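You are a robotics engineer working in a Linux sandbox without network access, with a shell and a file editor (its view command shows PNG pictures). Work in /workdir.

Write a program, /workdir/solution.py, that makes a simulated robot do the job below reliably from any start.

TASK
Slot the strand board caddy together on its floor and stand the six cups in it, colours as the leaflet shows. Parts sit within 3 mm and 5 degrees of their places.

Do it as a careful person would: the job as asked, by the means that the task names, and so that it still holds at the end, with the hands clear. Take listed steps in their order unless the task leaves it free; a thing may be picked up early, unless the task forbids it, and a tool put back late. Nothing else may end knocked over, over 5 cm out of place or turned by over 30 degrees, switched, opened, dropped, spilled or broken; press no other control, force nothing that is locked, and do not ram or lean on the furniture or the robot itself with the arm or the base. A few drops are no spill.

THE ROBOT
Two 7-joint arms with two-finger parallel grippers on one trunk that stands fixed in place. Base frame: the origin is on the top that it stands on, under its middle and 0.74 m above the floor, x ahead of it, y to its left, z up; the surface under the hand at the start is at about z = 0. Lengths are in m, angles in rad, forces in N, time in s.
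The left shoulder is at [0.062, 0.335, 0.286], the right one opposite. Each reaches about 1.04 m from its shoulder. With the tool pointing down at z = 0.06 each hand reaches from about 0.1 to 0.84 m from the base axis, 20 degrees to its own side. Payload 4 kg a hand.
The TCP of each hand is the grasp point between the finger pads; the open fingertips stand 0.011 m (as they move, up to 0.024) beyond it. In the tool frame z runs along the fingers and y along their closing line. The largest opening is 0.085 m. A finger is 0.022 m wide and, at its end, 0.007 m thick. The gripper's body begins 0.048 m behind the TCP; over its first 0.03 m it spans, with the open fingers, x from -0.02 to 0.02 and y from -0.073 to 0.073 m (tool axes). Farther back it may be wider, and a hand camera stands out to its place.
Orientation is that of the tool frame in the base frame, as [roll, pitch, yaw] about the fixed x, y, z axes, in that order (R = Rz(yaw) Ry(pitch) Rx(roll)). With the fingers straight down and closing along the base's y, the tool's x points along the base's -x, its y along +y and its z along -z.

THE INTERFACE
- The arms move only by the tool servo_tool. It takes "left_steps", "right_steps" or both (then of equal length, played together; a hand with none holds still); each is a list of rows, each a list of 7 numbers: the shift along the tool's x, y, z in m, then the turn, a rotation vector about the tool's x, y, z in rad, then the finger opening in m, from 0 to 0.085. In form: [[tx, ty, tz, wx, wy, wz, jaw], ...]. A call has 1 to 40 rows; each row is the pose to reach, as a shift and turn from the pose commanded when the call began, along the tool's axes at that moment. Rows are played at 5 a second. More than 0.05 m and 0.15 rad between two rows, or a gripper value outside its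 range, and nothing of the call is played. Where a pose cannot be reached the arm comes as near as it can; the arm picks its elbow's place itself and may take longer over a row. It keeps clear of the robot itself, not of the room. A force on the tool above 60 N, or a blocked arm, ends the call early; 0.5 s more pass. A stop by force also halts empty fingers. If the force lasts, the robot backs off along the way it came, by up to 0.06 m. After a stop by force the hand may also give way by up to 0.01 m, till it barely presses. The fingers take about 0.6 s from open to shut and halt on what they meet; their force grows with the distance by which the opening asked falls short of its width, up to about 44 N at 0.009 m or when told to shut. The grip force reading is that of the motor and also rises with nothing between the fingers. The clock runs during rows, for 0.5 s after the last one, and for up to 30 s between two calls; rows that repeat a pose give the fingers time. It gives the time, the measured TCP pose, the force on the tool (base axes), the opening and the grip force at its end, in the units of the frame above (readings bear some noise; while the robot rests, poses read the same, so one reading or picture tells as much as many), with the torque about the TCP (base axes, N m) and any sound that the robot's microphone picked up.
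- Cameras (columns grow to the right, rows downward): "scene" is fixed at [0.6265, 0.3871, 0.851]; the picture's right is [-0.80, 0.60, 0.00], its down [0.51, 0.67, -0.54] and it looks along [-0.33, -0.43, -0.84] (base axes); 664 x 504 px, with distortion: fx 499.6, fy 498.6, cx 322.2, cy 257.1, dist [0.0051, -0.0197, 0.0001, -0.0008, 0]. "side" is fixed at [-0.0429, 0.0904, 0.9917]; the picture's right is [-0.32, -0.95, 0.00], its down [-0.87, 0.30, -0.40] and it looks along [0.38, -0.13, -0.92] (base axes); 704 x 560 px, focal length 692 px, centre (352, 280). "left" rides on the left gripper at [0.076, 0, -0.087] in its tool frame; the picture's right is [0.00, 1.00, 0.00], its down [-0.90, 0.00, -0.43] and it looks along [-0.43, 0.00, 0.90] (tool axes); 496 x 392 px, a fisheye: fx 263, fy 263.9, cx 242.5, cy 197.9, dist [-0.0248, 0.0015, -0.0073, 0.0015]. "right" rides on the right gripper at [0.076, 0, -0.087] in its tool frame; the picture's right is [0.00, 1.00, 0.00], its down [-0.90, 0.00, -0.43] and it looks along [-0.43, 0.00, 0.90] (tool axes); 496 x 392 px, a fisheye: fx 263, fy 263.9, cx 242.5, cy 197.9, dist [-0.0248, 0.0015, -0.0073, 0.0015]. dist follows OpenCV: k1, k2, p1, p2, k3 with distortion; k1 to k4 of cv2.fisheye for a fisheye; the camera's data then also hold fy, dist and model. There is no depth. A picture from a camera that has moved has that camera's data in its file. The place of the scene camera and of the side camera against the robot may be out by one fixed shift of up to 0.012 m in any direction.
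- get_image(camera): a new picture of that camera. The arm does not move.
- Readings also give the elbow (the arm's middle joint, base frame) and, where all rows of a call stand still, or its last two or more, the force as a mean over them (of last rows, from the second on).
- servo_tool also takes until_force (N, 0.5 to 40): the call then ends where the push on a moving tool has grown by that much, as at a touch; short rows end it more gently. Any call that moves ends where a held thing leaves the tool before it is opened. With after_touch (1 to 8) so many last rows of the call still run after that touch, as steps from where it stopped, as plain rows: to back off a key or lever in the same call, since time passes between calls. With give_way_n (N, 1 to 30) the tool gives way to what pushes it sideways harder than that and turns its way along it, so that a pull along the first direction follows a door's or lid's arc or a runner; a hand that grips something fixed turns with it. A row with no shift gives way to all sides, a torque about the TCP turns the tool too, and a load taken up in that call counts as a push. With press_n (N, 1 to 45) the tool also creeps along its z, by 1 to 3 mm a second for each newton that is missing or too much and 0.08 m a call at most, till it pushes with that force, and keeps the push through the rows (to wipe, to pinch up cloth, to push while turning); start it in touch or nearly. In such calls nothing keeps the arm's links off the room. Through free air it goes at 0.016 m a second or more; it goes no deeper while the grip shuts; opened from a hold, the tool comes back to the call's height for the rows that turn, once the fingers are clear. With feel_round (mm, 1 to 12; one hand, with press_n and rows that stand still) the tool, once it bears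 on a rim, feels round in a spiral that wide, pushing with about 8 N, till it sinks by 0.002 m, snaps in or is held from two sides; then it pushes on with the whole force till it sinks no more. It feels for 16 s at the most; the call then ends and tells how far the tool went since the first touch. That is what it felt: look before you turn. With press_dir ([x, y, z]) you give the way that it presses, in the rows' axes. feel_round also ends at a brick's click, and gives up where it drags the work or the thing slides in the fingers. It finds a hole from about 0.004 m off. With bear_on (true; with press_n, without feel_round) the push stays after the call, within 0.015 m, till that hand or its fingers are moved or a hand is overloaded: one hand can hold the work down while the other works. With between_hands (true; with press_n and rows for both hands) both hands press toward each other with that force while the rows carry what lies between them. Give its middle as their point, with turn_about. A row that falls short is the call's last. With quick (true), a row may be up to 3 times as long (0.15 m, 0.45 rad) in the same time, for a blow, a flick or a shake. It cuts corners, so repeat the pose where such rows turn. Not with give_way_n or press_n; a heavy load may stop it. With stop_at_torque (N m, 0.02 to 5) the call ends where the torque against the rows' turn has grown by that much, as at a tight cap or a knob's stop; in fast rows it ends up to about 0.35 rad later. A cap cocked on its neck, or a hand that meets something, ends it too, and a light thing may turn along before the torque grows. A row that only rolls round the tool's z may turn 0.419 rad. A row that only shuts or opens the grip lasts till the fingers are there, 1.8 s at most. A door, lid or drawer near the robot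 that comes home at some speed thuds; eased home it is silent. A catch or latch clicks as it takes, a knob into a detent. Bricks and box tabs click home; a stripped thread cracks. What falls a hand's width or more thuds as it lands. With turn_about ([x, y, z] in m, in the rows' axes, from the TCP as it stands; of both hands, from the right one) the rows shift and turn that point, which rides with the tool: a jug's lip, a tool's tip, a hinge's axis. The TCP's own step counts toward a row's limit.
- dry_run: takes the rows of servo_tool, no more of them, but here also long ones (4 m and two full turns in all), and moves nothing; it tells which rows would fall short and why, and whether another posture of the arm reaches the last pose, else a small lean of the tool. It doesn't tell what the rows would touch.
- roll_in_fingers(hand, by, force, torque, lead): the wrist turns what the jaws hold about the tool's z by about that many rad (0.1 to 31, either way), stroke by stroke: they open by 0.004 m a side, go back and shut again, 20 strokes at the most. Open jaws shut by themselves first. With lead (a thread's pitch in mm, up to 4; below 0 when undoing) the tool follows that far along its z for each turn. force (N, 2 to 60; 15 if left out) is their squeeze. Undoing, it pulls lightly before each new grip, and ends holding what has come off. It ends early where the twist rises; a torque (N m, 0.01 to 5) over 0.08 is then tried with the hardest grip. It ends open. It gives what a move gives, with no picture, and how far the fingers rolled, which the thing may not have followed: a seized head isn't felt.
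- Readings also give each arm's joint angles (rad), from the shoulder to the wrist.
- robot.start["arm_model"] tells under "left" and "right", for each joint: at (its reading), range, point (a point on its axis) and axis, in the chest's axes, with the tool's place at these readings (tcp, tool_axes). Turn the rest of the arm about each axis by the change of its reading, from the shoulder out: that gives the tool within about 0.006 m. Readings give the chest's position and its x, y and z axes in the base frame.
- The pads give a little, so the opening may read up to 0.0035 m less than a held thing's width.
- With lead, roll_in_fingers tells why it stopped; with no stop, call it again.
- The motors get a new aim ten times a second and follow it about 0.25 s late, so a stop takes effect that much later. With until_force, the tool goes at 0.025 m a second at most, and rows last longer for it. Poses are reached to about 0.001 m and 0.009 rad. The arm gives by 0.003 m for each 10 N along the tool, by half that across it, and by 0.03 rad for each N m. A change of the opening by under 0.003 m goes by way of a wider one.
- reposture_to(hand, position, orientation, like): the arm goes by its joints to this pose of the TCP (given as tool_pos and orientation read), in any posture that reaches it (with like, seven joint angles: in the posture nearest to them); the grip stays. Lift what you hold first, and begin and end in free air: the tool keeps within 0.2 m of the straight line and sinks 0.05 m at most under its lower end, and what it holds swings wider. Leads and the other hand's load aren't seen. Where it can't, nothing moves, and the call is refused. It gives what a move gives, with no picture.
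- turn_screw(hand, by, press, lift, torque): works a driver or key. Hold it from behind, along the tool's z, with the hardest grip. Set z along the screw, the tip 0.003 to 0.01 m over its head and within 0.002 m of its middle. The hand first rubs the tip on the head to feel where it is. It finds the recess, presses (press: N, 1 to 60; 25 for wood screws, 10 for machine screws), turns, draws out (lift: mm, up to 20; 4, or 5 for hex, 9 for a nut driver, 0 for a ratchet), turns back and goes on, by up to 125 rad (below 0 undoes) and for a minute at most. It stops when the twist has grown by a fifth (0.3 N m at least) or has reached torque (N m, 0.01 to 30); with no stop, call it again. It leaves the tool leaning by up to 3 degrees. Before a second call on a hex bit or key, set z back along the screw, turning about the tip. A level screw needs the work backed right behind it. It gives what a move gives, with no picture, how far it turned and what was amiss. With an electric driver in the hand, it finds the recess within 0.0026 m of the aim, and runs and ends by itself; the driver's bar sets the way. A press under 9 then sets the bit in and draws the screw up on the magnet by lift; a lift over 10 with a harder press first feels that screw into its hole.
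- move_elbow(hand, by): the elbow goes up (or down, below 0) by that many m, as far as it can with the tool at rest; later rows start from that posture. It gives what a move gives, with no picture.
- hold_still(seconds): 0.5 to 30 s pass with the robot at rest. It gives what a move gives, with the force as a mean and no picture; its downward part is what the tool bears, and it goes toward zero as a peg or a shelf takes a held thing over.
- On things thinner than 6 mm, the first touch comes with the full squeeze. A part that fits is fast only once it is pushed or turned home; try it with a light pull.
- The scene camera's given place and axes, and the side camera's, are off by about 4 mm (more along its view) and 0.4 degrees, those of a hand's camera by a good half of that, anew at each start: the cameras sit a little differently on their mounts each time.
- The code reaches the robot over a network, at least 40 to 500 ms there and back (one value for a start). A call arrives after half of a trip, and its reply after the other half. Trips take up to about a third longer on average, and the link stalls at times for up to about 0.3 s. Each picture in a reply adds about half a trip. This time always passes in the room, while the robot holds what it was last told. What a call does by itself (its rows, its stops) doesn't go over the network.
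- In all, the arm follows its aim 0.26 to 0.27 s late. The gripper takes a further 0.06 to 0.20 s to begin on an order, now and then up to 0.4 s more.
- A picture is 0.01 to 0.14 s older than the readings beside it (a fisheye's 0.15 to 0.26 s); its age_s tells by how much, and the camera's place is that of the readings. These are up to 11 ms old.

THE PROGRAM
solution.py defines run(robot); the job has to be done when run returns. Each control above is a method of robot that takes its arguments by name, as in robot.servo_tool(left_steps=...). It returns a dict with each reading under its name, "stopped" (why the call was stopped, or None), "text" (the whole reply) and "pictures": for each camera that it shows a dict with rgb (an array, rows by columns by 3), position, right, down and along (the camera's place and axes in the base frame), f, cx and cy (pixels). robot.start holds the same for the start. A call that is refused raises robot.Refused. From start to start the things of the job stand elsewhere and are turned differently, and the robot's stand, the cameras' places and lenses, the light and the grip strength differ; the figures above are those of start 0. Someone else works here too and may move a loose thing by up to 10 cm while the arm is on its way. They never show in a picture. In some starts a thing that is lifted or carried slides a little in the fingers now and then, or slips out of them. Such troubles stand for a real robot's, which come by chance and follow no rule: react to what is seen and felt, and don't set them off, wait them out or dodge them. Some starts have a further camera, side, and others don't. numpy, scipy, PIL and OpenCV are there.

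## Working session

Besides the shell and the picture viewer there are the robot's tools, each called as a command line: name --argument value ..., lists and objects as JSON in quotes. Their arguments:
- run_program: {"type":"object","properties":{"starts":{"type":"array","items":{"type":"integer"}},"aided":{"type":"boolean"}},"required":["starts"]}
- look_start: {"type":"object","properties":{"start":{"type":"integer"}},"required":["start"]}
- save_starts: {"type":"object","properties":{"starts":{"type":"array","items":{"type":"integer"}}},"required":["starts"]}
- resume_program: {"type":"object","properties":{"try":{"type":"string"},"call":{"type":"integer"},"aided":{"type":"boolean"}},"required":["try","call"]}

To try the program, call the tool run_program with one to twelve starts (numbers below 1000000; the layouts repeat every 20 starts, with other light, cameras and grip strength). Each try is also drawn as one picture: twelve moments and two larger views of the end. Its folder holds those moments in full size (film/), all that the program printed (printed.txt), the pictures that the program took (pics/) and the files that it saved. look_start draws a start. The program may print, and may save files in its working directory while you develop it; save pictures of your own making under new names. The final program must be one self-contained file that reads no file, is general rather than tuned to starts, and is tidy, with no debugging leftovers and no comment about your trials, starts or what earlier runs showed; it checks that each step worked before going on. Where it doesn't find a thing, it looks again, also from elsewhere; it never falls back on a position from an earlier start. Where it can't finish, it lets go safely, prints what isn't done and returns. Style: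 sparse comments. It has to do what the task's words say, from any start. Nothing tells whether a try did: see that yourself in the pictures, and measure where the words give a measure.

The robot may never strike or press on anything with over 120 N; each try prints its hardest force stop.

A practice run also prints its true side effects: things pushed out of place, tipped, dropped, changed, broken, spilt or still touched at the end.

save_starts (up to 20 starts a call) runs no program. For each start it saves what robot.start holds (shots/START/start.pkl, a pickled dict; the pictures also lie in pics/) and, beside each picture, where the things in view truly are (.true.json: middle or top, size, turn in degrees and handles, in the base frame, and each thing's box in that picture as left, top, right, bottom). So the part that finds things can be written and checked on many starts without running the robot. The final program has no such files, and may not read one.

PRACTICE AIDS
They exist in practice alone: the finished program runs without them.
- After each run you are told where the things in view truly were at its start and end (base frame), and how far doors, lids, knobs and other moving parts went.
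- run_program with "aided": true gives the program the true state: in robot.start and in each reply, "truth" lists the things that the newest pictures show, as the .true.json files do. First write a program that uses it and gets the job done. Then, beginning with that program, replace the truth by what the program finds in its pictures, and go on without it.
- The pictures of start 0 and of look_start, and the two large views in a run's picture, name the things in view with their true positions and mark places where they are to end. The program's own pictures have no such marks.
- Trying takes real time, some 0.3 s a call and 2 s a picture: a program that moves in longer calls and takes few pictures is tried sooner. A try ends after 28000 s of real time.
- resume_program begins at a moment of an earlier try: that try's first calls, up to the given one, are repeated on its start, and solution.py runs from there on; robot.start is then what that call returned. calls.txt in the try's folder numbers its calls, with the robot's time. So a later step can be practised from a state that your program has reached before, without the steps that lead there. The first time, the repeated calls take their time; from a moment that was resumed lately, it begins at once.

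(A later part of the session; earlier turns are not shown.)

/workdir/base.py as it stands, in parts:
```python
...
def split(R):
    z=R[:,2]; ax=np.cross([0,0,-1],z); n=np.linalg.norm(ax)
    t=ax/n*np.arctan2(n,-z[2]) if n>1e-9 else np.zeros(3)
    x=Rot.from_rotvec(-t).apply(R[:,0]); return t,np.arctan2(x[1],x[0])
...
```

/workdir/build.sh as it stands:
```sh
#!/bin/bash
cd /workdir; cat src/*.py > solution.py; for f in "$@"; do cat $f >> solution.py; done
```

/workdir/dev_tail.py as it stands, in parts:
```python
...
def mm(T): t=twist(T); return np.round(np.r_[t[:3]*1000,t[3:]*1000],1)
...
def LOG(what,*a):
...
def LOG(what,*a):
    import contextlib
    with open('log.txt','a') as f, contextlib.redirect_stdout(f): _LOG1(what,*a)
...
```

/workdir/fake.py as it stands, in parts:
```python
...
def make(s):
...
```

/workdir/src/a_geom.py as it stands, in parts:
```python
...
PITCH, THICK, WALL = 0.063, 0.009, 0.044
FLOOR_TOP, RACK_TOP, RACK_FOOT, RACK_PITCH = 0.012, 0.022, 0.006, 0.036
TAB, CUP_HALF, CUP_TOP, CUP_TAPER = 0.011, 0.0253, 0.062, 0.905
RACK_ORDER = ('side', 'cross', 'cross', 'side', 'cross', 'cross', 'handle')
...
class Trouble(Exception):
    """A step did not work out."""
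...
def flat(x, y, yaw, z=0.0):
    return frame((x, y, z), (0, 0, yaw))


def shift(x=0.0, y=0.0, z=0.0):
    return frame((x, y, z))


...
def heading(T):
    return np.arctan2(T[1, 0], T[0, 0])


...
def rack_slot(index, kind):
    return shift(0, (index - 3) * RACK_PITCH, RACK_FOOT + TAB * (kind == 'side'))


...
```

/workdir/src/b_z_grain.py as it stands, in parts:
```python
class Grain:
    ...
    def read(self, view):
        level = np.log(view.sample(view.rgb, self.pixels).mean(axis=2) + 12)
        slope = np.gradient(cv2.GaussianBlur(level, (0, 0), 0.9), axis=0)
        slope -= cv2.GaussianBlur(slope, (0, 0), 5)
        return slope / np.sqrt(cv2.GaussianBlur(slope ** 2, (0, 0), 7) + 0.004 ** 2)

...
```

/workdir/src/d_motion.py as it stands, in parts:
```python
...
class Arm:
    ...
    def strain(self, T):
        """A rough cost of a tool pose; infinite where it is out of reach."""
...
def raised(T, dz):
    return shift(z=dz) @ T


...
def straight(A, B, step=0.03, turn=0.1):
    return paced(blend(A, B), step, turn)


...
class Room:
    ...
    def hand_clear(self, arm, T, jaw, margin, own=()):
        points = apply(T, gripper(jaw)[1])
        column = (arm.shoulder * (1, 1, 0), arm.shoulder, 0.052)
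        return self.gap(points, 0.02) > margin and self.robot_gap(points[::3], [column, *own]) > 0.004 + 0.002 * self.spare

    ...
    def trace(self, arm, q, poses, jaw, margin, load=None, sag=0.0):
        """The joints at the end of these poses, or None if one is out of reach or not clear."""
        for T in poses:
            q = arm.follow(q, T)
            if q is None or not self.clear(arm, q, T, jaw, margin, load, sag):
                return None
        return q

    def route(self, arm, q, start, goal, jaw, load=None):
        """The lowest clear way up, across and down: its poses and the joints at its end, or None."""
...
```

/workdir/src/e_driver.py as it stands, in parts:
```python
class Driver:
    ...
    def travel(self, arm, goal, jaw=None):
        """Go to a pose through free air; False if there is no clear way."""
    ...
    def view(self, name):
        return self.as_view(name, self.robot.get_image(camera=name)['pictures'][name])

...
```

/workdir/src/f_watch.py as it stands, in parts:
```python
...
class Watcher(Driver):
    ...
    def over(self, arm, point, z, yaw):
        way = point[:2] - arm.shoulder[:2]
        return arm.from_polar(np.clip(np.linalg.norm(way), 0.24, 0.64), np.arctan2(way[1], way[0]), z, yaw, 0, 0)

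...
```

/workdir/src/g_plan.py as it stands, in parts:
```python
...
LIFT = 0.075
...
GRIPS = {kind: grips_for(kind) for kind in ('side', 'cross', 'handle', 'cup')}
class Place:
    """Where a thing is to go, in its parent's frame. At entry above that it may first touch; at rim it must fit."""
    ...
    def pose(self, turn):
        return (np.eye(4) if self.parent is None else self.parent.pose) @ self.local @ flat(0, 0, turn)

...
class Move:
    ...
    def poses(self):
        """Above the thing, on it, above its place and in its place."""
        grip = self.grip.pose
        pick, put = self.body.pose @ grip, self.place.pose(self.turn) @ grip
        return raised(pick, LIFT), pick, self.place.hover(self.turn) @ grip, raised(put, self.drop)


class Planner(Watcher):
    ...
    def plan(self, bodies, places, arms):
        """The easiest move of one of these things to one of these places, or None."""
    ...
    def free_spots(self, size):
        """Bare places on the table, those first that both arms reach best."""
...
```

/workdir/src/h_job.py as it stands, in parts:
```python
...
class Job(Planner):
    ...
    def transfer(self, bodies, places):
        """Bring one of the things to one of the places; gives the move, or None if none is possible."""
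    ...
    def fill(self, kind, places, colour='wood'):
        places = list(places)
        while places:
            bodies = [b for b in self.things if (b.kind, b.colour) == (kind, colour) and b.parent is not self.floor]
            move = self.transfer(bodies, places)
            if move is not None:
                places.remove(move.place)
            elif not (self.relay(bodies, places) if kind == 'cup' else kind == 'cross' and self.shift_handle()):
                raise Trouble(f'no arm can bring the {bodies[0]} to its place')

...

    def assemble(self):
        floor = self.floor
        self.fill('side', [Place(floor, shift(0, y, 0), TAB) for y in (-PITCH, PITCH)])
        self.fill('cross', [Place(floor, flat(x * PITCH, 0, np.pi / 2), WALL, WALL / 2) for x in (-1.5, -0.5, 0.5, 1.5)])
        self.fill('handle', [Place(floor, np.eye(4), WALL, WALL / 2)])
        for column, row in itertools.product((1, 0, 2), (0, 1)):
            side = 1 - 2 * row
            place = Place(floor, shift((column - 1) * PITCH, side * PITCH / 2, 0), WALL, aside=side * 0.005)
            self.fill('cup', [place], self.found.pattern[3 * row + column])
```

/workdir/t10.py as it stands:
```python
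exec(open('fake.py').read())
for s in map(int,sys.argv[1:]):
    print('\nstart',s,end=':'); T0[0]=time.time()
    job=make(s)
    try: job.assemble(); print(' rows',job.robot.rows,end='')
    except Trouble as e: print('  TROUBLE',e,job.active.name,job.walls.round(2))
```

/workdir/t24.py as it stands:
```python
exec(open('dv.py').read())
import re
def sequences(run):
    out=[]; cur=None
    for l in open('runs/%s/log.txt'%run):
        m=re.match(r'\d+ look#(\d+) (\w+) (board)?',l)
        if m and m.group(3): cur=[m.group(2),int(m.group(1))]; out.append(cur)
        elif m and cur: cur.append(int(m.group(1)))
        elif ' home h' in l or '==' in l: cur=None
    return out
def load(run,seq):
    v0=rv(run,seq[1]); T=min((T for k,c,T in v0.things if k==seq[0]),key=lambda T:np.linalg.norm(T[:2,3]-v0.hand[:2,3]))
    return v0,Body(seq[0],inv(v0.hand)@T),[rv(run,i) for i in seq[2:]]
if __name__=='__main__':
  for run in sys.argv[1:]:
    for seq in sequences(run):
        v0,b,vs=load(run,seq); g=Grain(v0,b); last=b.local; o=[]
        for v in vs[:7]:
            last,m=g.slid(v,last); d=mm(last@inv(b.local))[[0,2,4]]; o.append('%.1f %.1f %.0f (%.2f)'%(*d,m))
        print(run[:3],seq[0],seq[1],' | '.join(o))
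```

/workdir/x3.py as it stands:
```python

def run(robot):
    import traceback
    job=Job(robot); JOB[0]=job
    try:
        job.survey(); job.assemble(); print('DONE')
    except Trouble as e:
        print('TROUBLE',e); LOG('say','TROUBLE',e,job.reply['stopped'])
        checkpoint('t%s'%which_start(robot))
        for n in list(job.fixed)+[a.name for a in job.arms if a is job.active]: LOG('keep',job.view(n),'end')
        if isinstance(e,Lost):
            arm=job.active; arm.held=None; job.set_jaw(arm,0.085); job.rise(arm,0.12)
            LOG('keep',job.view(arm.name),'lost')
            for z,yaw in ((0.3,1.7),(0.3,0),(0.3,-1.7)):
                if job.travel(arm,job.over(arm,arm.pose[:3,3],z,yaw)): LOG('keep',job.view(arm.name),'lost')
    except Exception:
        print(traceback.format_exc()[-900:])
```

```bash
cd /workdir && cat > t25.py <<'E'
exec(open('fake.py').read())
job=make(6)
print(mm(job.floor.pose),mm(job.rack.pose),job.walls)
fl=job.floor
places=[Place(fl, shift(0, y, 0), TAB) for y in (-PITCH, PITCH)]
for arm in job.arms:
  start=(arm.ready_joints,arm.ready)
  def ok(room,upper,lower,jaw):
      if not np.isfinite(arm.strain(upper)+arm.strain(lower)): return 's'
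      if not room.hand_clear(arm,lower,jaw,0.003): return 'h'
      w=room.route(arm,*start,upper,jaw)
      if not w: return 'r'
      return '+' if room.trace(arm,w[1],straight(upper,lower),jaw,0.002) is not None else 't'
  for i,b in enumerate(job.found.boards):
    room=job.room(arm,[b],True)
    print(arm.name,i,b.kind,mm(b.pose)[:2],''.join(ok(room,raised(b.pose@g.pose,LIFT),b.pose@g.pose,g.jaw) for g in GRIPS[b.kind]))
  b=job.found.boards[0]
  for p in places:
    for turn in (0,np.pi):
      print(arm.name,'place',mm(p.pose(0))[:2],''.join(ok(job.room(arm,[b],True),*Move(arm,b,g,p,turn).poses()[2:],g.jaw) for g in GRIPS['side']))
print([mm(g.pose)[[0,2,3,4,5]].round().tolist() for g in GRIPS['side']])
E
OMP_NUM_THREADS=1 timeout 300 python t25.py 4 | cut -c1-900
```

```text
^[ 203.  -154.    12.     0.     0.  1745.3] [  257.1   174.      0.      0.      0.  -1431.2] [0.687 0.503]
left 0 side [150.1 158.9] ssss+s+sssssssssts+s+sssssss
left 1 cross [185.8 163.9] ss+shshsrshsss
left 2 cross [221.4 169. ] ss+shshs+shsrs
left 3 side [257.1 174. ] ts+s+s+t+s+s+sts+s+s+t+s+s+s
left 4 cross [292.7 179. ] hshshshhhshshs
left 5 cross [328.4 184. ] hhhhhshhhhhhhs
left 6 handle [364. 189.] ++++++++++++++++++++++++++++
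left place [ 265.  -143.1] ssss+s++++++++ssss+s++++++++
left place [ 265.  -143.1] +++++++ssss+s++++++++ssss+s+
left place [ 141.  -164.9] sssssss++++r+rsssssss++++r+r
left place [ 141.  -164.9] ++++r+rsssssss++++r+rsssssss
right 0 side [150.1 158.9] +s+s+s+++++h+h+s+s+s+++++h+h
right 1 cross [185.8 163.9] +++hhrh++hhh+h
right 2 cross [221.4 169. ] +++hh+h+++hh+h
right 3 side [257.1 174. ] ++++++++++++++++++++++++++++
right 4 cross [292.7 179. ] hhhhhhhhhhhhhh
right 5 cross [328.4 184. ] hhhhhshhhhhhhs
right 6 handle [364. 189.] +++s+s+++++s+s+++s+s+++++s+s
right place [ 265.  -143.1] +t+s+s+++t+s+s+t+s+s+++t+s+s
right place [ 265.  -143.1] ++t+s+s+t+s+s+++t+s+s+t+s+s+
right place [ 141.  -164.9] ssss+s+sss+s+sssss+s+sss+s+s
right place [ 141.  -164.9] sss+s+sssss+s+sss+s+sssss+s+
[[0.0, 33.0, 3142.0, 0.0, 0.0], [-2.0, 35.0, 3130.0, 0.0, 267.0], [2.0, 35.0, 3130.0, -0.0, -267.0], [-4.0, 36.0, 3094.0, 0.0, 547.0], [4.0, 36.0, 3094.0, -0.0, -547.0], [-6.0, 36.0, 3036.0, 0.0, 808.0], [6.0, 36.0, 3036.0, -0.0, -808.0], [-0.0, 33.0, 0.0, 3142.0, 0.0], [2.0, 35.0, -0.0, -2972.0, -0.0], [-2.0, 35.0, 0.0, 2972.0, 0.0], [4.0, 36.0, -0.0, -2792.0, -0.0], [-4.0, 36.0, 0.0, 2792.0, 0.0], [6.0, 36.0, -0.0, -2622.0, -0.0], [-6.0, 36.0, 0.0, 2622.0, 0.0], [0.0, 40.0, 3142.0, 0.0, 0.0], [-2.0, 42.0, 3130.0, 0.0, 267.0], [2.0, 42.0, 3130.0, -0.0, -267.0], [-4.0, 43.0, 3094.0, 0.0, 547.0], [4.0, 43.0, 3094.0, -0.0, -547.0], [-6.0, 42.0, 3036.0, 0.0, 808.0], [6.0, 42.0, 3036.0, -0.0, -808.0], [-0.0, 40.0, 0.0, 3142.0, 0.0], [2.0, 42.0, -0.0, -2972.0, -0.0], [-2.0, 42.0, 0.0, 2972.0, 0.0], [4.0, 43.0, -0.0, -2792.0, -0.0], [-4.0, 43.0, 0.0, 2792.0, 0.0], [6.0, 42.0, -0.0, -2622.0, -0
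```

View /workdir/shots/6/pics/000_scene.png

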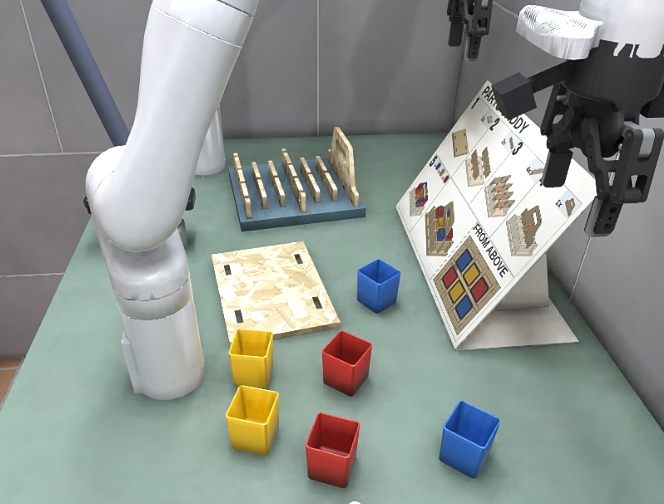

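```bash
cd /workdir && python - <<'E'
s=open('src/h_job.py').read()
old=s[s.index("            elif not (self.relay(bodies"):s.index("    def assemble")]
s=s.replace(old,'''            elif not (kind == 'cross' and self.shift_handle()) and not self.relay(bodies, places):
                raise Trouble(f'no arm can bring the {bodies[0]} to its place')

    def stations(self, kind):
        """Where a thing can be stood for a while."""
        if kind == 'cup':
            return [Place(None, flat(x, y, heading(self.floor.pose))) for x, y in self.free_spots(0.065)[:10]]
        taken = [round(b.local[1, 3] / RACK_PITCH) + 3 for b in self.things if b.parent is self.rack]
        return [Place(self.rack, rack_slot(i, kind), RACK_TOP - RACK_FOOT) for i, made_for in enumerate(RACK_ORDER)
                if i not in taken and (made_for == 'cross') == (kind == 'cross')]

    def shift_handle(self):
        """The tall handle board keeps the hand off its neighbours in the rack."""
        handle = self.found.boards[-1]
        return handle.local[1, 3] > 0.1 and any(self.transfer([handle], [slot]) for slot in self.stations('handle'))

    def relay(self, bodies, places):
        """Stand one of the things where it can be taken on from."""
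        body = bodies[0]
        for station in self.stations(body.kind):
            was = body.parent, body.local
            body.parent, body.local = station.parent, station.local
            onward = self.plan([body], places, self.arms)
            body.parent, body.local = was
            if onward and self.transfer(bodies, [station]):
                return True
        return False

''')
open('src/h_job.py','w').write(s)
s=open('x3.py').read()
s=s.replace('''            for z,yaw in ((0.3,1.7),(0.3,0),(0.3,-1.7)):
                if job.travel(arm,job.over(arm,arm.pose[:3,3],z,yaw)): LOG('keep',job.view(arm.name),'lost')
''','''            p=arm.pose[:3,3]
            for z,yaw in ((0.22,1.7),(0.22,0),(0.22,-1.7)):
                for dy in (-0.02,0.02):
                    if job.travel(arm,job.over(arm,p,z,yaw)@shift(-0.04,dy)): LOG('keep',job.view(arm.name),'lost')
''')
open('x3.py','w').write(s)
E
export OMP_NUM_THREADS=1 OPENBLAS_NUM_THREADS=1; timeout 570 python t10.py 6 | cut -c1-260; ./build.sh dev_tail.py x3.py
```

```text
start 6:^ Rsi(5)^ Rsi(17)^ Lsi/0.2(3)^ Lcr/0.2(2)^ Rcr(3) Rha(2) Rcr/0.2(2) Lcr(3) Rha/0.2(3) Lyep/0.2(5) Lye/0.4(2) Lblp(3)^^ Lrep/0.2(3) Rrep(3) Rblp(2) rows 3087
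```

run_program --starts '[0,1,2,3,4,5,6,9,12,14]'

```text
start 0: the program ran to its end; ended at 739 s after 274 calls; force stops 0; side effects: none; picture: runs/013_start0/film.png
truly, at the start (base frame, m): caddy floor middle [0.215, -0.099, 0.006], turned -10.0 degrees; caddy side middle [0.305, 0.167, 0.034], turned -87.0 degrees; caddy side middle [0.412, 0.173, 0.034], turned -87.0 degrees; cross board middle [0.341, 0.169, 0.028], turned -87.0 degrees; cross board middle [0.377, 0.171, 0.028], turned -87.0 degrees; cross board middle [0.448, 0.174, 0.028], turned -87.0 degrees; cross board middle [0.484, 0.176, 0.028], turned -87.0 degrees; handle board middle [0.52, 0.178, 0.066], turned -87.0 degrees; red parts cup middle [0.45, -0.012, 0.031], turned -160.0 degrees; red parts cup middle [0.352, -0.28, 0.031], turned -129.0 degrees; yellow parts cup middle [0.523, -0.374, 0.031], turned -163.0 degrees; yellow parts cup middle [0.297, -0.401, 0.031], turned -74.0 degrees; blue parts cup middle [0.502, -0.25, 0.031], turned 157.0 degrees; blue parts cup middle [0.413, -0.142, 0.031], turned -156.0 degrees; spacer sleeve middle [0.385, -0.465, 0.011], turned -90.0 degrees; spacer sleeve middle [0.33, -0.465, 0.011], turned -90.0 degrees
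truly, at the end (base frame, m): caddy floor middle [0.215, -0.099, 0.006], turned -10.0 degrees; caddy side middle [0.226, -0.037, 0.029], turned -10.0 degrees; caddy side middle [0.205, -0.161, 0.029], turned 170.0 degrees; cross board middle [0.309, -0.116, 0.034], turned -100.0 degrees; cross board middle [0.247, -0.105, 0.034], turned -100.0 degrees; cross board middle [0.185, -0.094, 0.034], turned -100.0 degrees; cross board middle [0.123, -0.083, 0.034], turned -100.0 degrees; handle board middle [0.216, -0.1, 0.072], turned 170.0 degrees; red parts cup middle [0.45, -0.012, 0.031], turned -160.0 degrees; red parts cup middle [0.352, -0.28, 0.031], turned -129.0 degrees; yellow parts cup middle [0.523, -0.374, 0.031], turned -163.0 degrees; yellow parts cup middle [0.297, -0.401, 0.031], turned -74.0 degrees; blue parts cup middle [0.502, -0.25, 0.031], turned 157.0 degrees; blue parts cup middle [0.413, -0.142, 0.031], turned -156.0 degrees; slotted board holder middle [0.412, 0.173, 0.011], turned -87.0 degrees
TROUBLE the right camera does not agree with itself on the floor
CHECKPOINT t0 t 733.3

start 1: the program ran to its end; ended at 870 s after 286 calls; force stops 0; side effects: none; picture: runs/013_start1/film.png
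truly, at the start (base frame, m): caddy floor middle [0.375, -0.048, 0.006], turned 79.0 degrees; caddy side middle [0.249, 0.245, 0.034], turned -94.0 degrees; caddy side middle [0.357, 0.238, 0.034], turned -94.0 degrees; cross board middle [0.285, 0.243, 0.028], turned -94.0 degrees; cross board middle [0.321, 0.24, 0.028], turned -94.0 degrees; cross board middle [0.393, 0.235, 0.028], turned -94.0 degrees; cross board middle [0.429, 0.233, 0.028], turned -94.0 degrees; handle board middle [0.465, 0.23, 0.066], turned -94.0 degrees; red parts cup middle [0.437, -0.41, 0.031], turned 43.0 degrees; red parts cup middle [0.127, -0.116, 0.031], turned 116.0 degrees; yellow parts cup middle [0.301, -0.227, 0.031], turned -161.0 degrees; yellow parts cup middle [0.251, -0.356, 0.031], turned 126.0 degrees; blue parts cup middle [0.44, -0.292, 0.031], turned 30.0 degrees; blue parts cup middle [0.136, -0.248, 0.031], turned -160.0 degrees; slotted board holder middle [0.357, 0.238, 0.011], turned -94.0 degrees; caddy leaflet middle [0.61, -0.074, 0.133], turned -91.0 degrees
truly, at the end (base frame, m): caddy floor middle [0.375, -0.047, 0.006], turned 79.0 degrees; caddy side middle [0.313, -0.035, 0.029], turned -101.0 degrees; caddy side middle [0.437, -0.058, 0.029], turned -101.0 degrees; cross board middle [0.357, -0.139, 0.034], turned 169.0 degrees; cross board middle [0.369, -0.077, 0.034], turned 169.0 degrees; cross board middle [0.381, -0.015, 0.034], turned 169.0 degrees; cross board middle [0.392, 0.046, 0.034], turned 169.0 degrees; handle board middle [0.375, -0.046, 0.072], turned -101.0 degrees; red parts cup middle [0.394, -0.113, 0.043], turned 80.0 degrees; red parts cup middle [0.355, 0.022, 0.043], turned 79.0 degrees; yellow parts cup middle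 [0.342, -0.04, 0.043], turned -100.0 degrees; yellow parts cup middle [0.405, -0.052, 0.043], turned 169.0 degrees; blue parts cup middle [0.332, -0.102, 0.043], turned 80.0 degrees; blue parts cup middle [0.136, -0.248, 0.031], turned -160.0 degrees; caddy leaflet middle [0.61, -0.074, 0.133], turned -91.0 degrees; slotted board holder middle [0.357, 0.238, 0.011], turned -94.0 degrees
TROUBLE the left camera does not agree with itself on the floor
CHECKPOINT t1 t 860.3

start 2: the program ran to its end; ended at 895 s after 300 calls; force stops 0; side effects: none; picture: runs/013_start2/film.png
truly, at the start (base frame, m): caddy floor middle [0.315, -0.15, 0.006], turned -90.0 degrees; caddy side middle [0.159, 0.162, 0.034], turned -87.0 degrees; caddy side middle [0.267, 0.168, 0.034], turned -87.0 degrees; cross board middle [0.195, 0.164, 0.028], turned -87.0 degrees; cross board middle [0.231, 0.166, 0.028], turned -87.0 degrees; cross board middle [0.303, 0.171, 0.028], turned -87.0 degrees; cross board middle [0.339, 0.173, 0.028], turned -87.0 degrees; handle board middle [0.375, 0.175, 0.066], turned -87.0 degrees; red parts cup middle [0.171, -0.203, 0.031], turned -60.0 degrees; red parts cup middle [0.254, -0.382, 0.031], turned -91.0 degrees; yellow parts cup middle [0.405, -0.523, 0.031], turned 57.0 degrees; yellow parts cup middle [0.268, -0.463, 0.031], turned -77.0 degrees; blue parts cup middle [0.444, -0.218, 0.031], turned 93.0 degrees; blue parts cup middle [0.457, -0.37, 0.031], turned -22.0 degrees; caddy leaflet middle [0.598, -0.088, 0.133], turned -92.0 degrees; slotted board holder middle [0.267, 0.168, 0.011], turned -87.0 degrees
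truly, at the end (base frame, m): caddy floor middle [0.312, -0.15, 0.006], turned -90.0 degrees; caddy side middle [0.249, -0.15, 0.029], turned -90.0 degrees; caddy side middle [0.375, -0.15, 0.029], turned -90.0 degrees; cross board middle [0.312, -0.119, 0.034], turned -180.0 degrees; cross board middle [0.312, -0.181, 0.034], turned -180.0 degrees; cross board middle [0.312, -0.056, 0.034], turned -180.0 degrees; cross board middle [0.312, -0.244, 0.034], turned -180.0 degrees; handle board middle [0.311, -0.15, 0.072], turned -90.0 degrees; red parts cup middle [0.28, -0.087, 0.043], turned -90.0 degrees; red parts cup middle [0.342, -0.211, 0.043], turned -90.0 degrees; yellow parts cup middle [0.342, -0.15, 0.043], turned 90.0 degrees; yellow parts cup middle [0.279, -0.149, 0.043], turned 0.0 degrees; blue parts cup middle [0.281, -0.212, 0.043], turned -90.0 degrees; blue parts cup middle [0.342, -0.088, 0.043], turned 0.0 degrees; caddy leaflet middle [0.598, -0.088, 0.133], turned -92.0 degrees; spacer sleeve middle [0.28, -0.565, 0.011], turned -90.0 degrees
DONE

start 3: the program ran to its end; ended at 1043 s after 354 calls; force stops 0; side effects: none; picture: runs/013_start3/film.png
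truly, at the start (base frame, m): caddy floor middle [0.415, -0.224, 0.006], turned -17.0 degrees; caddy side middle [0.148, 0.127, 0.034], turned -106.0 degrees; caddy side middle [0.252, 0.098, 0.034], turned -106.0 degrees; cross board middle [0.183, 0.117, 0.028], turned -106.0 degrees; cross board middle [0.217, 0.107, 0.028], turned -106.0 degrees; cross board middle [0.286, 0.088, 0.028], turned -106.0 degrees; cross board middle [0.321, 0.078, 0.028], turned -106.0 degrees; handle board middle [0.356, 0.068, 0.066], turned -106.0 degrees; red parts cup middle [0.209, -0.11, 0.031], turned 138.0 degrees; red parts cup middle [0.231, -0.394, 0.031], turned 144.0 degrees; yellow parts cup middle [0.352, -0.422, 0.031], turned 17.0 degrees; yellow parts cup middle [0.285, -0.517, 0.031], turned -168.0 degrees; blue parts cup middle [0.467, -0.387, 0.031], turned 89.0 degrees; blue parts cup middle [0.376, -0.538, 0.031], turned 132.0 degrees; spacer sleeve middle [0.385, -0.615, 0.011], turned -90.0 degrees; spacer sleeve middle [0.33, -0.615, 0.011], turned -90.0 degrees
truly, at the end (base frame, m): caddy floor middle [0.41, -0.222, 0.006], turned -17.0 degrees; caddy side middle [0.392, -0.282, 0.029], turned 163.0 degrees; caddy side middle [0.429, -0.162, 0.029], turned 163.0 degrees; cross board middle [0.38, -0.212, 0.034], turned -107.0 degrees; cross board middle [0.32, -0.194, 0.034], turned -107.0 degrees; cross board middle [0.5, -0.249, 0.034], turned -107.0 degrees; cross board middle [0.44, -0.231, 0.034], turned -107.0 degrees; handle board middle [0.41, -0.221, 0.072], turned 163.0 degrees; red parts cup middle [0.342, -0.232, 0.043], turned 163.0 degrees; red parts cup middle [0.478, -0.209, 0.043], turned 163.0 degrees; yellow parts cup middle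 [0.401, -0.253, 0.043], turned 73.0 degrees; yellow parts cup middle [0.419, -0.192, 0.043], turned -107.0 degrees; blue parts cup middle [0.461, -0.271, 0.043], turned 73.0 degrees; blue parts cup middle [0.36, -0.174, 0.043], turned 163.0 degrees; caddy leaflet middle [0.672, -0.235, 0.133], turned -88.0 degrees; spacer sleeve middle [0.385, -0.615, 0.011], turned -90.0 degrees
DONE

start 4: the program ran to its end; ended at 1009 s after 358 calls; force stops 0; side effects: none; picture: runs/013_start4/film.png
truly, at the start (base frame, m): caddy floor middle [0.339, -0.183, 0.006], turned -103.0 degrees; caddy side middle [0.244, 0.091, 0.034], turned -73.0 degrees; caddy side middle [0.347, 0.123, 0.034], turned -73.0 degrees; cross board middle [0.278, 0.102, 0.028], turned -73.0 degrees; cross board middle [0.312, 0.113, 0.028], turned -73.0 degrees; cross board middle [0.381, 0.134, 0.028], turned -73.0 degrees; cross board middle [0.415, 0.145, 0.028], turned -73.0 degrees; handle board middle [0.45, 0.156, 0.066], turned -73.0 degrees; red parts cup middle [0.288, -0.53, 0.031], turned -53.0 degrees; red parts cup middle [0.581, -0.464, 0.031], turned 8.0 degrees; yellow parts cup middle [0.093, -0.188, 0.031], turned -104.0 degrees; yellow parts cup middle [0.161, -0.392, 0.031], turned -154.0 degrees; blue parts cup middle [0.48, -0.375, 0.031], turned -86.0 degrees; blue parts cup middle [0.323, -0.429, 0.031], turned 117.0 degrees; slotted board holder middle [0.347, 0.123, 0.011], turned -73.0 degrees; caddy leaflet middle [0.67, -0.192, 0.133], turned -91.0 degrees
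truly, at the end (base frame, m): caddy floor middle [0.339, -0.183, 0.006], turned -103.0 degrees; caddy side middle [0.401, -0.197, 0.029], turned -103.0 degrees; caddy side middle [0.278, -0.168, 0.029], turned -103.0 degrees; cross board middle [0.361, -0.09, 0.034], turned -13.0 degrees; cross board middle [0.347, -0.152, 0.034], turned -13.0 degrees; cross board middle [0.333, -0.213, 0.034], turned -13.0 degrees; cross board middle [0.318, -0.274, 0.034], turned -13.0 degrees; handle board middle [0.34, -0.183, 0.072], turned -103.0 degrees; red parts cup middle [0.355, -0.25, 0.043], turned -13.0 degrees; red parts cup middle [0.321, -0.115, 0.043], turned 77.0 degrees; yellow parts cup middle [0.307, -0.175, 0.043], turned -103.0 degrees; yellow parts cup middle [0.37, -0.19, 0.043], turned -102.0 degrees; blue parts cup middle [0.384, -0.127, 0.043], turned -13.0 degrees; blue parts cup middle [0.295, -0.237, 0.043], turned 167.0 degrees; slotted board holder middle [0.347, 0.123, 0.011], turned -73.0 degrees; caddy leaflet middle [0.67, -0.192, 0.133], turned -91.0 degrees
DONE

start 5: the program ran to its end; ended at 837 s after 266 calls; force stops 0; side effects: none; picture: runs/013_start5/film.png
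truly, at the start (base frame, m): caddy floor middle [0.338, 0.013, 0.006], turned -95.0 degrees; caddy side middle [0.206, 0.332, 0.034], turned -103.0 degrees; caddy side middle [0.311, 0.307, 0.034], turned -103.0 degrees; cross board middle [0.241, 0.324, 0.028], turned -103.0 degrees; cross board middle [0.276, 0.315, 0.028], turned -103.0 degrees; cross board middle [0.346, 0.298, 0.028], turned -103.0 degrees; cross board middle [0.381, 0.29, 0.028], turned -103.0 degrees; handle board middle [0.416, 0.282, 0.066], turned -103.0 degrees; red parts cup middle [0.157, -0.057, 0.031], turned 54.0 degrees; red parts cup middle [0.428, -0.327, 0.031], turned -82.0 degrees; yellow parts cup middle [0.538, -0.316, 0.031], turned 94.0 degrees; yellow parts cup middle [0.334, -0.267, 0.031], turned -165.0 degrees; blue parts cup middle [0.437, -0.213, 0.031], turned -107.0 degrees; blue parts cup middle [0.225, -0.218, 0.031], turned -111.0 degrees; slotted board holder middle [0.311, 0.307, 0.011], turned -103.0 degrees; caddy leaflet middle [0.625, -0.003, 0.133], turned -82.0 degrees
truly, at the end (base frame, m): caddy floor middle [0.338, 0.014, 0.006], turned -95.0 degrees; caddy side middle [0.401, 0.008, 0.029], turned -95.0 degrees; caddy side middle [0.275, 0.02, 0.029], turned -95.0 degrees; cross board middle [0.329, -0.08, 0.034], turned 175.0 degrees; cross board middle [0.335, -0.017, 0.034], turned 175.0 degrees; cross board middle [0.341, 0.046, 0.034], turned 175.0 degrees; cross board middle [0.347, 0.108, 0.034], turned 175.0 degrees; handle board middle [0.338, 0.015, 0.072], turned -95.0 degrees; red parts cup middle [0.312, 0.08, 0.043], turned 85.0 degrees; red parts cup middle [0.364, -0.05, 0.043], turned -5.0 degrees; yellow parts cup middle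 [0.307, 0.019, 0.043], turned 175.0 degrees; yellow parts cup middle [0.369, 0.013, 0.043], turned 175.0 degrees; blue parts cup middle [0.3, -0.044, 0.043], turned -95.0 degrees; blue parts cup middle [0.374, 0.073, 0.043], turned -95.0 degrees; slotted board holder middle [0.311, 0.307, 0.011], turned -103.0 degrees; caddy leaflet middle [0.625, -0.003, 0.133], turned -82.0 degrees
DONE

start 6: the program ran to its end; ended at 948 s after 302 calls; force stops 0; side effects: cd blue0 is still touched; picture: runs/013_start6/film.png
truly, at the start (base frame, m): caddy floor middle [0.203, -0.154, 0.006], turned 100.0 degrees; caddy side middle [0.15, 0.16, 0.034], turned -82.0 degrees; caddy side middle [0.257, 0.175, 0.034], turned -82.0 degrees; cross board middle [0.186, 0.165, 0.028], turned -82.0 degrees; cross board middle [0.222, 0.17, 0.028], turned -82.0 degrees; cross board middle [0.293, 0.18, 0.028], turned -82.0 degrees; cross board middle [0.329, 0.185, 0.028], turned -82.0 degrees; handle board middle [0.364, 0.189, 0.066], turned -82.0 degrees; red parts cup middle [0.302, -0.361, 0.031], turned -38.0 degrees; red parts cup middle [0.268, -0.497, 0.031], turned -113.0 degrees; yellow parts cup middle [0.177, -0.446, 0.031], turned -19.0 degrees; yellow parts cup middle [0.175, -0.34, 0.031], turned -12.0 degrees; blue parts cup middle [0.374, -0.196, 0.031], turned -144.0 degrees; blue parts cup middle [0.429, -0.496, 0.031], turned -41.0 degrees; caddy leaflet middle [0.563, -0.11, 0.133], turned -90.0 degrees; spacer sleeve middle [0.285, -0.565, 0.011], turned -90.0 degrees
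truly, at the end (base frame, m): caddy floor middle [0.201, -0.155, 0.006], turned 100.0 degrees; caddy side middle [0.139, -0.166, 0.029], turned -80.0 degrees; caddy side middle [0.263, -0.144, 0.029], turned -80.0 degrees; cross board middle [0.184, -0.062, 0.034], turned -170.0 degrees; cross board middle [0.206, -0.186, 0.034], turned -170.0 degrees; cross board middle [0.195, -0.124, 0.034], turned -170.0 degrees; cross board middle [0.218, -0.248, 0.034], turned -170.0 degrees; handle board middle [0.2, -0.155, 0.072], turned -80.0 degrees; red parts cup middle [0.302, -0.361, 0.031], turned -38.0 degrees; red parts cup middle [0.268, -0.497, 0.031], turned -113.0 degrees; yellow parts cup middle [0.17, -0.161, 0.043], turned 10.0 degrees; yellow parts cup middle [0.234, -0.148, 0.043], turned -80.0 degrees; blue parts cup middle [0.221, -0.088, 0.102], turned -177.0 degrees; blue parts cup middle [0.429, -0.496, 0.031], turned -41.0 degrees; slotted board holder middle [0.258, 0.175, 0.011], turned -82.0 degrees; caddy leaflet middle [0.563, -0.11, 0.133], turned -90.0 degrees
TROUBLE the blue cup does not go in
CHECKPOINT t6 t 946.3

start 9: the program ran to its end; ended at 822 s after 288 calls; force stops 0; side effects: none; picture: runs/013_start9/film.png
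truly, at the start (base frame, m): caddy floor middle [0.233, -0.027, 0.006], turned -88.0 degrees; caddy side middle [0.19, 0.288, 0.034], turned -91.0 degrees; caddy side middle [0.298, 0.287, 0.034], turned -91.0 degrees; cross board middle [0.226, 0.287, 0.028], turned -91.0 degrees; cross board middle [0.262, 0.287, 0.028], turned -91.0 degrees; cross board middle [0.334, 0.286, 0.028], turned -91.0 degrees; cross board middle [0.37, 0.286, 0.028], turned -91.0 degrees; handle board middle [0.406, 0.286, 0.066], turned -91.0 degrees; red parts cup middle [0.041, -0.119, 0.031], turned -140.0 degrees; red parts cup middle [0.336, -0.216, 0.031], turned 42.0 degrees; yellow parts cup middle [0.394, -0.012, 0.031], turned 81.0 degrees; yellow parts cup middle [0.441, -0.389, 0.031], turned 91.0 degrees; blue parts cup middle [0.491, -0.241, 0.031], turned -8.0 degrees; blue parts cup middle [0.212, -0.247, 0.031], turned -102.0 degrees; caddy leaflet middle [0.568, 0.02, 0.133], turned -92.0 degrees; slotted board holder middle [0.298, 0.287, 0.011], turned -91.0 degrees
truly, at the end (base frame, m): caddy floor middle [0.234, -0.028, 0.006], turned -88.0 degrees; caddy side middle [0.171, -0.029, 0.029], turned -88.0 degrees; caddy side middle [0.297, -0.025, 0.029], turned -88.0 degrees; cross board middle [0.235, -0.059, 0.034], turned -178.0 degrees; cross board middle [0.233, 0.004, 0.034], turned -178.0 degrees; cross board middle [0.231, 0.067, 0.034], turned -178.0 degrees; cross board middle [0.237, -0.122, 0.034], turned -178.0 degrees; handle board middle [0.234, -0.027, 0.072], turned -88.0 degrees; red parts cup middle [0.266, -0.09, 0.043], turned -88.0 degrees; red parts cup middle [0.201, 0.036, 0.043], turned 92.0 degrees; yellow parts cup middle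 [0.265, -0.026, 0.043], turned 92.0 degrees; yellow parts cup middle [0.202, -0.028, 0.043], turned -178.0 degrees; blue parts cup middle [0.263, 0.037, 0.043], turned 1.0 degrees; blue parts cup middle [0.203, -0.092, 0.043], turned -88.0 degrees; spacer sleeve middle [0.23, -0.415, 0.011], turned -90.0 degrees; spacer sleeve middle [0.285, -0.415, 0.011], turned -90.0 degrees
DONE

start 12: the program ran to its end; ended at 669 s after 253 calls; force stops 0; side effects: cd handle is still touched; picture: runs/013_start12/film.png
truly, at the start (base frame, m): caddy floor middle [0.157, -0.149, 0.006], turned 178.0 degrees; caddy side middle [0.148, 0.085, 0.034], turned -75.0 degrees; caddy side middle [0.252, 0.113, 0.034], turned -75.0 degrees; cross board middle [0.183, 0.094, 0.028], turned -75.0 degrees; cross board middle [0.218, 0.104, 0.028], turned -75.0 degrees; cross board middle [0.287, 0.122, 0.028], turned -75.0 degrees; cross board middle [0.322, 0.132, 0.028], turned -75.0 degrees; handle board middle [0.357, 0.141, 0.066], turned -75.0 degrees; red parts cup middle [0.39, -0.15, 0.031], turned 149.0 degrees; red parts cup middle [0.411, -0.38, 0.031], turned -27.0 degrees; yellow parts cup middle [0.165, -0.344, 0.031], turned -99.0 degrees; yellow parts cup middle [0.38, -0.55, 0.031], turned 0.0 degrees; blue parts cup middle [0.174, -0.447, 0.031], turned 150.0 degrees; blue parts cup middle [0.275, -0.361, 0.031], turned -95.0 degrees; caddy leaflet middle [0.568, -0.115, 0.133], turned -92.0 degrees; spacer sleeve middle [0.285, -0.565, 0.011], turned -90.0 degrees
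truly, at the end (base frame, m): caddy floor middle [0.157, -0.149, 0.006], turned 178.0 degrees; caddy side middle [0.158, -0.085, 0.029], turned -2.0 degrees; caddy side middle [0.155, -0.211, 0.029], turned 178.0 degrees; cross board middle [0.125, -0.147, 0.034], turned -92.0 degrees; cross board middle [0.251, -0.152, 0.034], turned -92.0 degrees; cross board middle [0.287, 0.122, 0.028], turned -75.0 degrees; cross board middle [0.322, 0.132, 0.028], turned -75.0 degrees; handle board middle [0.147, 0.088, 0.088], turned -76.0 degrees; red parts cup middle [0.39, -0.15, 0.031], turned 149.0 degrees; red parts cup middle [0.411, -0.38, 0.031], turned -27.0 degrees; yellow parts cup middle [0.165, -0.344, 0.031], turned -99.0 degrees; yellow parts cup middle [0.38, -0.55, 0.031], turned 0.0 degrees; blue parts cup middle [0.174, -0.447, 0.031], turned 150.0 degrees; blue parts cup middle [0.275, -0.361, 0.031], turned -95.0 degrees; slotted board holder middle [0.252, 0.113, 0.011], turned -75.0 degrees
TROUBLE the handle board does not go in
CHECKPOINT t12 t 662.4

start 14: the program ran to its end; ended at 933 s after 271 calls; force stops 0; side effects: none; picture: runs/013_start14/film.png
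truly, at the start (base frame, m): caddy floor middle [0.418, 0.239, 0.006], turned -177.0 degrees; caddy side middle [0.152, 0.629, 0.034], turned -117.0 degrees; caddy side middle [0.248, 0.58, 0.034], turned -117.0 degrees; cross board middle [0.184, 0.612, 0.028], turned -117.0 degrees; cross board middle [0.216, 0.596, 0.028], turned -117.0 degrees; cross board middle [0.281, 0.564, 0.028], turned -117.0 degrees; cross board middle [0.313, 0.548, 0.028], turned -117.0 degrees; handle board middle [0.345, 0.532, 0.066], turned -117.0 degrees; red parts cup middle [0.063, 0.123, 0.031], turned -99.0 degrees; red parts cup middle [0.209, 0.022, 0.031], turned 74.0 degrees; yellow parts cup middle [0.562, -0.028, 0.031], turned 1.0 degrees; yellow parts cup middle [0.471, 0.038, 0.031], turned 135.0 degrees; blue parts cup middle [0.239, 0.107, 0.031], turned 36.0 degrees; blue parts cup middle [0.211, 0.23, 0.031], turned -100.0 degrees; spacer sleeve middle [0.385, -0.115, 0.011], turned -90.0 degrees; spacer sleeve middle [0.33, -0.115, 0.011], turned -90.0 degrees
truly, at the end (base frame, m): caddy floor middle [0.419, 0.239, 0.006], turned -177.0 degrees; caddy side middle [0.423, 0.176, 0.029], turned -177.0 degrees; caddy side middle [0.415, 0.302, 0.029], turned -177.0 degrees; cross board middle [0.388, 0.237, 0.034], turned 94.0 degrees; cross board middle [0.451, 0.241, 0.034], turned 94.0 degrees; cross board middle [0.325, 0.234, 0.034], turned 94.0 degrees; cross board middle [0.513, 0.245, 0.034], turned -87.0 degrees; handle board middle [0.419, 0.24, 0.072], turned -177.0 degrees; red parts cup middle [0.479, 0.274, 0.043], turned 4.0 degrees; red parts cup middle [0.357, 0.204, 0.043], turned 94.0 degrees; yellow parts cup middle [0.417, 0.272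, 0.043], turned 3.0 degrees; yellow parts cup middle [0.422, 0.209, 0.043], turned -176.0 degrees; blue parts cup middle [0.353, 0.268, 0.043], turned 3.0 degrees; blue parts cup middle [0.484, 0.213, 0.043], turned 3.0 degrees; caddy leaflet middle [0.679, 0.26, 0.133], turned -90.0 degrees; spacer sleeve middle [0.385, -0.115, 0.011], turned -90.0 degrees
DONE
```

```bash
cd /workdir
cat > scan.py <<'E'
import sys,re,glob
for d in sorted(glob.glob('/workdir/runs/%s*'%sys.argv[1])):
    L=open(d+'/log.txt').read().split('\n'); o=[]; n=0; cur=''
    for l in L:
        if ' == ' in l: w=l.split(); o.append(' '+w[2][0].upper()+w[3][:2]); n=0; cup='cup' in l
        elif 'peck' in l: n+=1
        elif ' home h' in l: o.append('%d'%n if n else '+'); n=0
        elif 'SLID' in l:
            v=[float(x) for x in re.findall(r'-?[\d.]+',l)]
            if abs(v[1])>2.2 or v[3]<0.4 or (not cup): o.append('(%.0f,%.0f,%.0f m%.1f)'%tuple(v))
        elif 'STOP' in l: o.append('[STOP]')
        elif 'amiss' in l: o.append('[amiss %s]'%l.split()[2])
        elif 'refind' in l: o.append('[ref %s]'%','.join(l.split('[')[1].split()[:2]))
        elif 'differ' in l: o.append('[q]')
        elif 'calibrate' in l: o.append('[cal %s]'%l.split()[-2])
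        elif 'cup h' in l and float(l.split()[3])>12: o.append('[h%s]'%l.split()[3])
        elif 'TROUBLE' in l: o.append(' TROUBLE(%d)'%n)
        elif 'NOTE' in l: o.append('[%s]'%l.split('NOTE')[1].strip()[:40])
    print(d.split('_')[-1],''.join(o))
E
python scan.py 013 | cut -c1-420
```

```text
start0 [cal 1.00] Lsi2 Lsi4 Lcr1 Lcr1 Lha2 Lcr2 Lcr(0,2,0 m0.8)1 Lha12[cal 0.86][ref -1.4,4.5][cal 0.85][ref -0.5,-1.4][cal 0.83][ref 0.1,0.2] TROUBLE(0)
start1 [cal 0.98] Rsi1 Rsi1 Rcr1 Rcr(0,4,0 m0.7)1 Rha1 Rcr(0,2,0 m0.8)2 Rcr(-0,3,0 m0.5)3 Rha1 Rye Rye Rbl Rre[ref -13.4,52.1] Rre Rre[cal 0.85][ref -0.4,-1.8][cal 0.81][ref 0.3,-0.1][cal 0.86][ref -0.3,-0.] TROUBLE(0)
start12 [cal 0.98] Lsi5 Lsi(1,4,0 m0.7)1 Lcr1 Lcr1 Lha TROUBLE(30)
start14 [cal 1.00] Lsi1 Lsi1 Lcr3 Lcr2 Lha1 Lcr1 Lcr1 Lha1 Lye Lye Lbl[q] Lre Lre[cal 0.92] Rbl
start2 [cal 0.98] Rsi5 Rsi1 Rcr1 Rcr3 Rha3 Rcr2 Rcr1 Rha1 Rye Rye Rbl[cal 0.95] Lre[ref -0.5,-0.1] Rre Lbl[ref -0.5,0.1]
start3 [cal 0.96] Rsi15 Rsi1 Rcr1 Rcr2 Rha7 Rcr1 Rcr1 Rha2 Rye Rye Rbl Rre[ref -46.2,-88.5][cal 0.99] Lre Rre Rbl
start4 [cal 0.98] Lsi2 Lsi1 Lcr1 Lcr1 Lha(-0,6,0 m0.8)3 Lcr1 Lcr1 Lha18 Lye[cal 0.89] Rye[q][ref 0.,0.][ref 0.8,-0.2] Lbl Rre[ref -0.2,-3.7][ref -0.3,0.1] Rre[ref -3.5,-5.2][ref 0.5,-0.2][ref -1.8,0.9][ref -0.1,0.3] Rbl[ref -1.4,-0.4][h46.4][h46.6]
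start5 [cal 0.99] Rsi2 Rsi1 Rcr2 Rcr1 Rha1 Rcr1 Rcr2 Rha1 Rye Rye Rbl Rre Rre[cal 0.92] Lbl(-1,-2,23 m0.8)
start6 [cal 0.99] Rsi2 Rsi1[cal 0.90] Lsi2 Lcr(0,4,0 m0.6)1 Rcr1 Rha1 Rcr(1,5,0 m0.8)2 Lcr1 Lha[ref 0.,0.][ref 1.6,-0.3] Lha1 Lye[ref 0.,0.][ref 0.7,-0.1](1,-4,9 m0.8)[ref 0.,0.][ref 0.7,-0.6] Lye Lye Lbl(-0,4,10 m1.0)[ref 0.,0.][ref 0.5,-0.1][ref 0.,0.][ref -0.4,-0.4][ref 0.,0.][ref 0.3,0.2][h120.8][h121.0][h120.6][h120.7][h44.0][h44.4] TROUBLE(0)
start9 [cal 1.00] Rsi1 Rsi1 Rcr1 Rcr3 Rha4 Rcr2[cal 0.96] Lcr1 Rha1 Rye Rye Rbl Rre Lre Lbl
```

```bash
cd /workdir && cp -r src bak/src_013; cat > pecks.py <<'E'
import sys,re
run,n=sys.argv[1],int(sys.argv[2]); k=-1; o=[]
for l in open('/workdir/runs/%s/log.txt'%run):
    if ' == ' in l:
        k+=1
        if k==n: print(l.strip()[:110])
    elif k==n:
        if 'peck' in l:
            v=re.findall(r'-?[\d.]+',l.split(' at ')[1]); o.append('%s,%s,%.0f h%s'%(v[0],v[1],float(v[2]),v[3]))
        elif 'look#' in l and not o: print(re.sub(r'sd \[.*\] ','',re.sub(' +',' ',l.strip()))[:90])
        elif 'shut' in l or 'SLID' in l or 'home' in l: print(re.sub(' +',' ',l.strip())[:120])
print(' | '.join(o))
E
python pecks.py 013_start12 4; python pecks.py 013_start4 7; python pecks.py 013_start0 7; python pecks.py 013_start3 0
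```

```text
335 == left handle board [   0.     0.   108.3 3141.6    0.     0. ] to [   0. -108.] 0.0
343 look#33 rack [-0. 0.1 0. 0. 0. -0.8] ag 0.78 222
347 look#34 rack [ 0.2 0. 0. 0. 0. -0.2] ag 0.78 215
353 shut err [-0.4 -0.1 -0.9 -5.6 2. -0.5] aim [ 0. 0. -0.] F [ 0.3 -0.3 -0.3] M [-0.01 0.02 -0.01] op 8.8
353 look#35 handle board [ 1. -0.2 0. 0. 0. 2.6] ag 0.96 98
361 look#36 rack [-0.2 -0.2 0. 0. 0. -0.3] ag 1.00 248
-0.,0.5,4 h16.0 | 0.7,0.5,-5 h15.9 | -0.1,-0.6,4 h15.8 | 0.2,0.1,-0 h15.7 | -0.9,-0.2,-1 h15.3 | 0.1,0.1,-1 h16.1 | -0.2,-0.6,-1 h16.0 | 1.,-0.3,-1 h15.6 | -0.8,0.2,-1 h15.8 | 0.6,-0.1,-0 h15.5 | 0.3,1.,-1 h16.0 | -0.5,-0.8,-1 h15.9 | 1.4,-0.2,-1 h15.9 | -0.4,0.,8 h15.9 | 0.8,-1.3,-1 h15.7 | -1.1,0.2,-1 h15.6 | -0.2,1.,-1 h15.9 | 0.1,0.1,-1 h16.1 | 2.2,0.9,-1 h15.8 | 0.,-0.8,-1 h15.7 | 0.7,0.4,-1 h15.8 | -1.6,1.1,-1 h15.7 | -1.6,-0.3,7 h15.9 | -0.5,-0.1,-9 h16.2 | 2.1,0.4,-1 h15.6 | 0.1,-1.7,8 h16.0 | -2.1,0.3,-1 h15.5 | 0.1,-0.2,8 h15.8 | 1.1,1.8,2 h16.3 | -0.4,-1.,-4 h15.7
433 == left handle board [   0.     0.   108.3 3141.6    0.     0. ] to [0. 0.] 3.1
440 look#50 rack [-0.3 1.1 0. 0. 0. 1.7] ag 0.93 261
443 look#51 rack [ 0.2 -0. 0. 0. 0. 0.2] ag 0.98 241
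449 shut err [-0.4 0.2 -0.7 -3.6 -4. 1.1] aim [ 0. 0. -0.] F [-0.6 0. 0. ] M [ 0.02 0.05 -0.03] op 8.6
449 look#52 handle board [ 0.4 -0.1 -0. 0. 0. 1.4] ag 0.96 98
457 look#53 floor [-0.1 -0.2 0. 0. 0. 1.3] ag 1.00 148
654 home h 0.3 [0.7 0.6 1.2] [-0.11 0.04 -0.01]
0.8,-0.4,2 h20.6 | -0.1,0.5,-0 h21.9 | -0.1,0.,0 h21.8 | 0.2,0.2,-0 h21.8 | 0.5,-0.3,1 h21.0 | -0.7,0.4,1 h21.8 | 0.8,-1.1,-2 h21.0 | 0.6,-0.3,0 h20.8 | -0.5,0.5,1 h22.1 | 0.7,-0.2,1 h20.6 | 0.7,-0.6,-1 h21.4 | -0.9,0.9,-8 h22.1 | -0.6,-0.1,-5 h21.9 | 0.,-1.,3 h21.8 | -1.,0.9,2 h22.0 | -0.8,0.3,1 h21.7 | -0.5,-1.1,-0 h22.1 | 1.1,0.4,1 h16.9
464 == left handle board [   0.     0.   108.3 3141.6    0.     0. ] to [0. 0.] 3.1
470 look#53 rack [-0.1 -0.3 0. 0. 0. 1.6] ag 0.99 278
473 look#54 rack [ 0. 0. 0. 0. 0. -0.3] ag 0.99 254
478 shut err [ 0.1 -0.2 -0.1 3.6 -1. -0.3] aim [ 0. 0. -0.] F [ 0.2 0.4 -0.6] M [-0.01 -0.11 0.01] op 8.7
478 look#55 handle board [ 0.5 -0.1 -0. 0. -0. 1.1] ag 0.96 98
487 look#56 floor [ 0.1 -0.5 0. 0. 0. 1.2] ag 0.98 145
620 home h 0.2 [ 0. 0.1 -0.7] [ 0.02 -0.01 0.04]
-0.2,0.8,-2 h43.5 | 0.6,-0.1,-0 h21.1 | -0.2,0.8,-1 h21.6 | -0.7,0.5,-1 h21.9 | -0.2,-0.2,3 h21.8 | -0.3,0.5,2 h21.8 | 0.4,0.3,2 h21.3 | -0.7,0.1,2 h21.9 | 0.6,-0.1,-6 h20.5 | 0.6,-0.3,-4 h20.6 | -0.5,-0.5,5 h21.8 | 1.,-0.6,-6 h16.2
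82 == right side board [  -0.    -0.    33.3    0.  3141.6    0. ] to [  0. -63.] 3.1
91 look#5 rack [ 0.2 -2.6 0. 0. 0. -6.1] ag 0.83 124
95 look#6 rack [0.2 0.4 0. 0. 0. 0.2] ag 0.92 96
102 shut err [ 0.2 0.5 0.7 -1.6 -2. 4.5] aim [ 0. 0. -0.] F [-0.2 -0. 0.1] M [ 0.07 0. -0.01] op 8.9
102 look#7 side board [-0.5 0.3 0. -0. -0. 2.3] ag 0.97 64
113 look#8 floor [-0.3 -0.1 0. 0. 0. -1.5] ag 1.00 224
289 home h -0.1 [ 0.1 0. -0.1] [-0.02 -0.03 -0.01]
-0.5,0.2,3 h9.9 | -0.6,0.4,-5 h10.2 | -1.,0.1,4 h9.7 | -0.3,0.,2 h9.2 | 0.4,0.3,3 h11.1 | -0.6,-0.,-1 h9.6 | -0.,-0.6,2 h10.2 | 1.1,0.2,2 h11.0 | 0.4,-0.3,-7 h10.7 | -0.,-0.4,1 h10.2 | -0.8,0.5,-6 h9.6 | 1.5,-0.1,-5 h11.0 | 1.6,0.7,-4 h10.8 | -0.3,0.3,1 h9.9 | -0.9,0.5,1 h6.5
```

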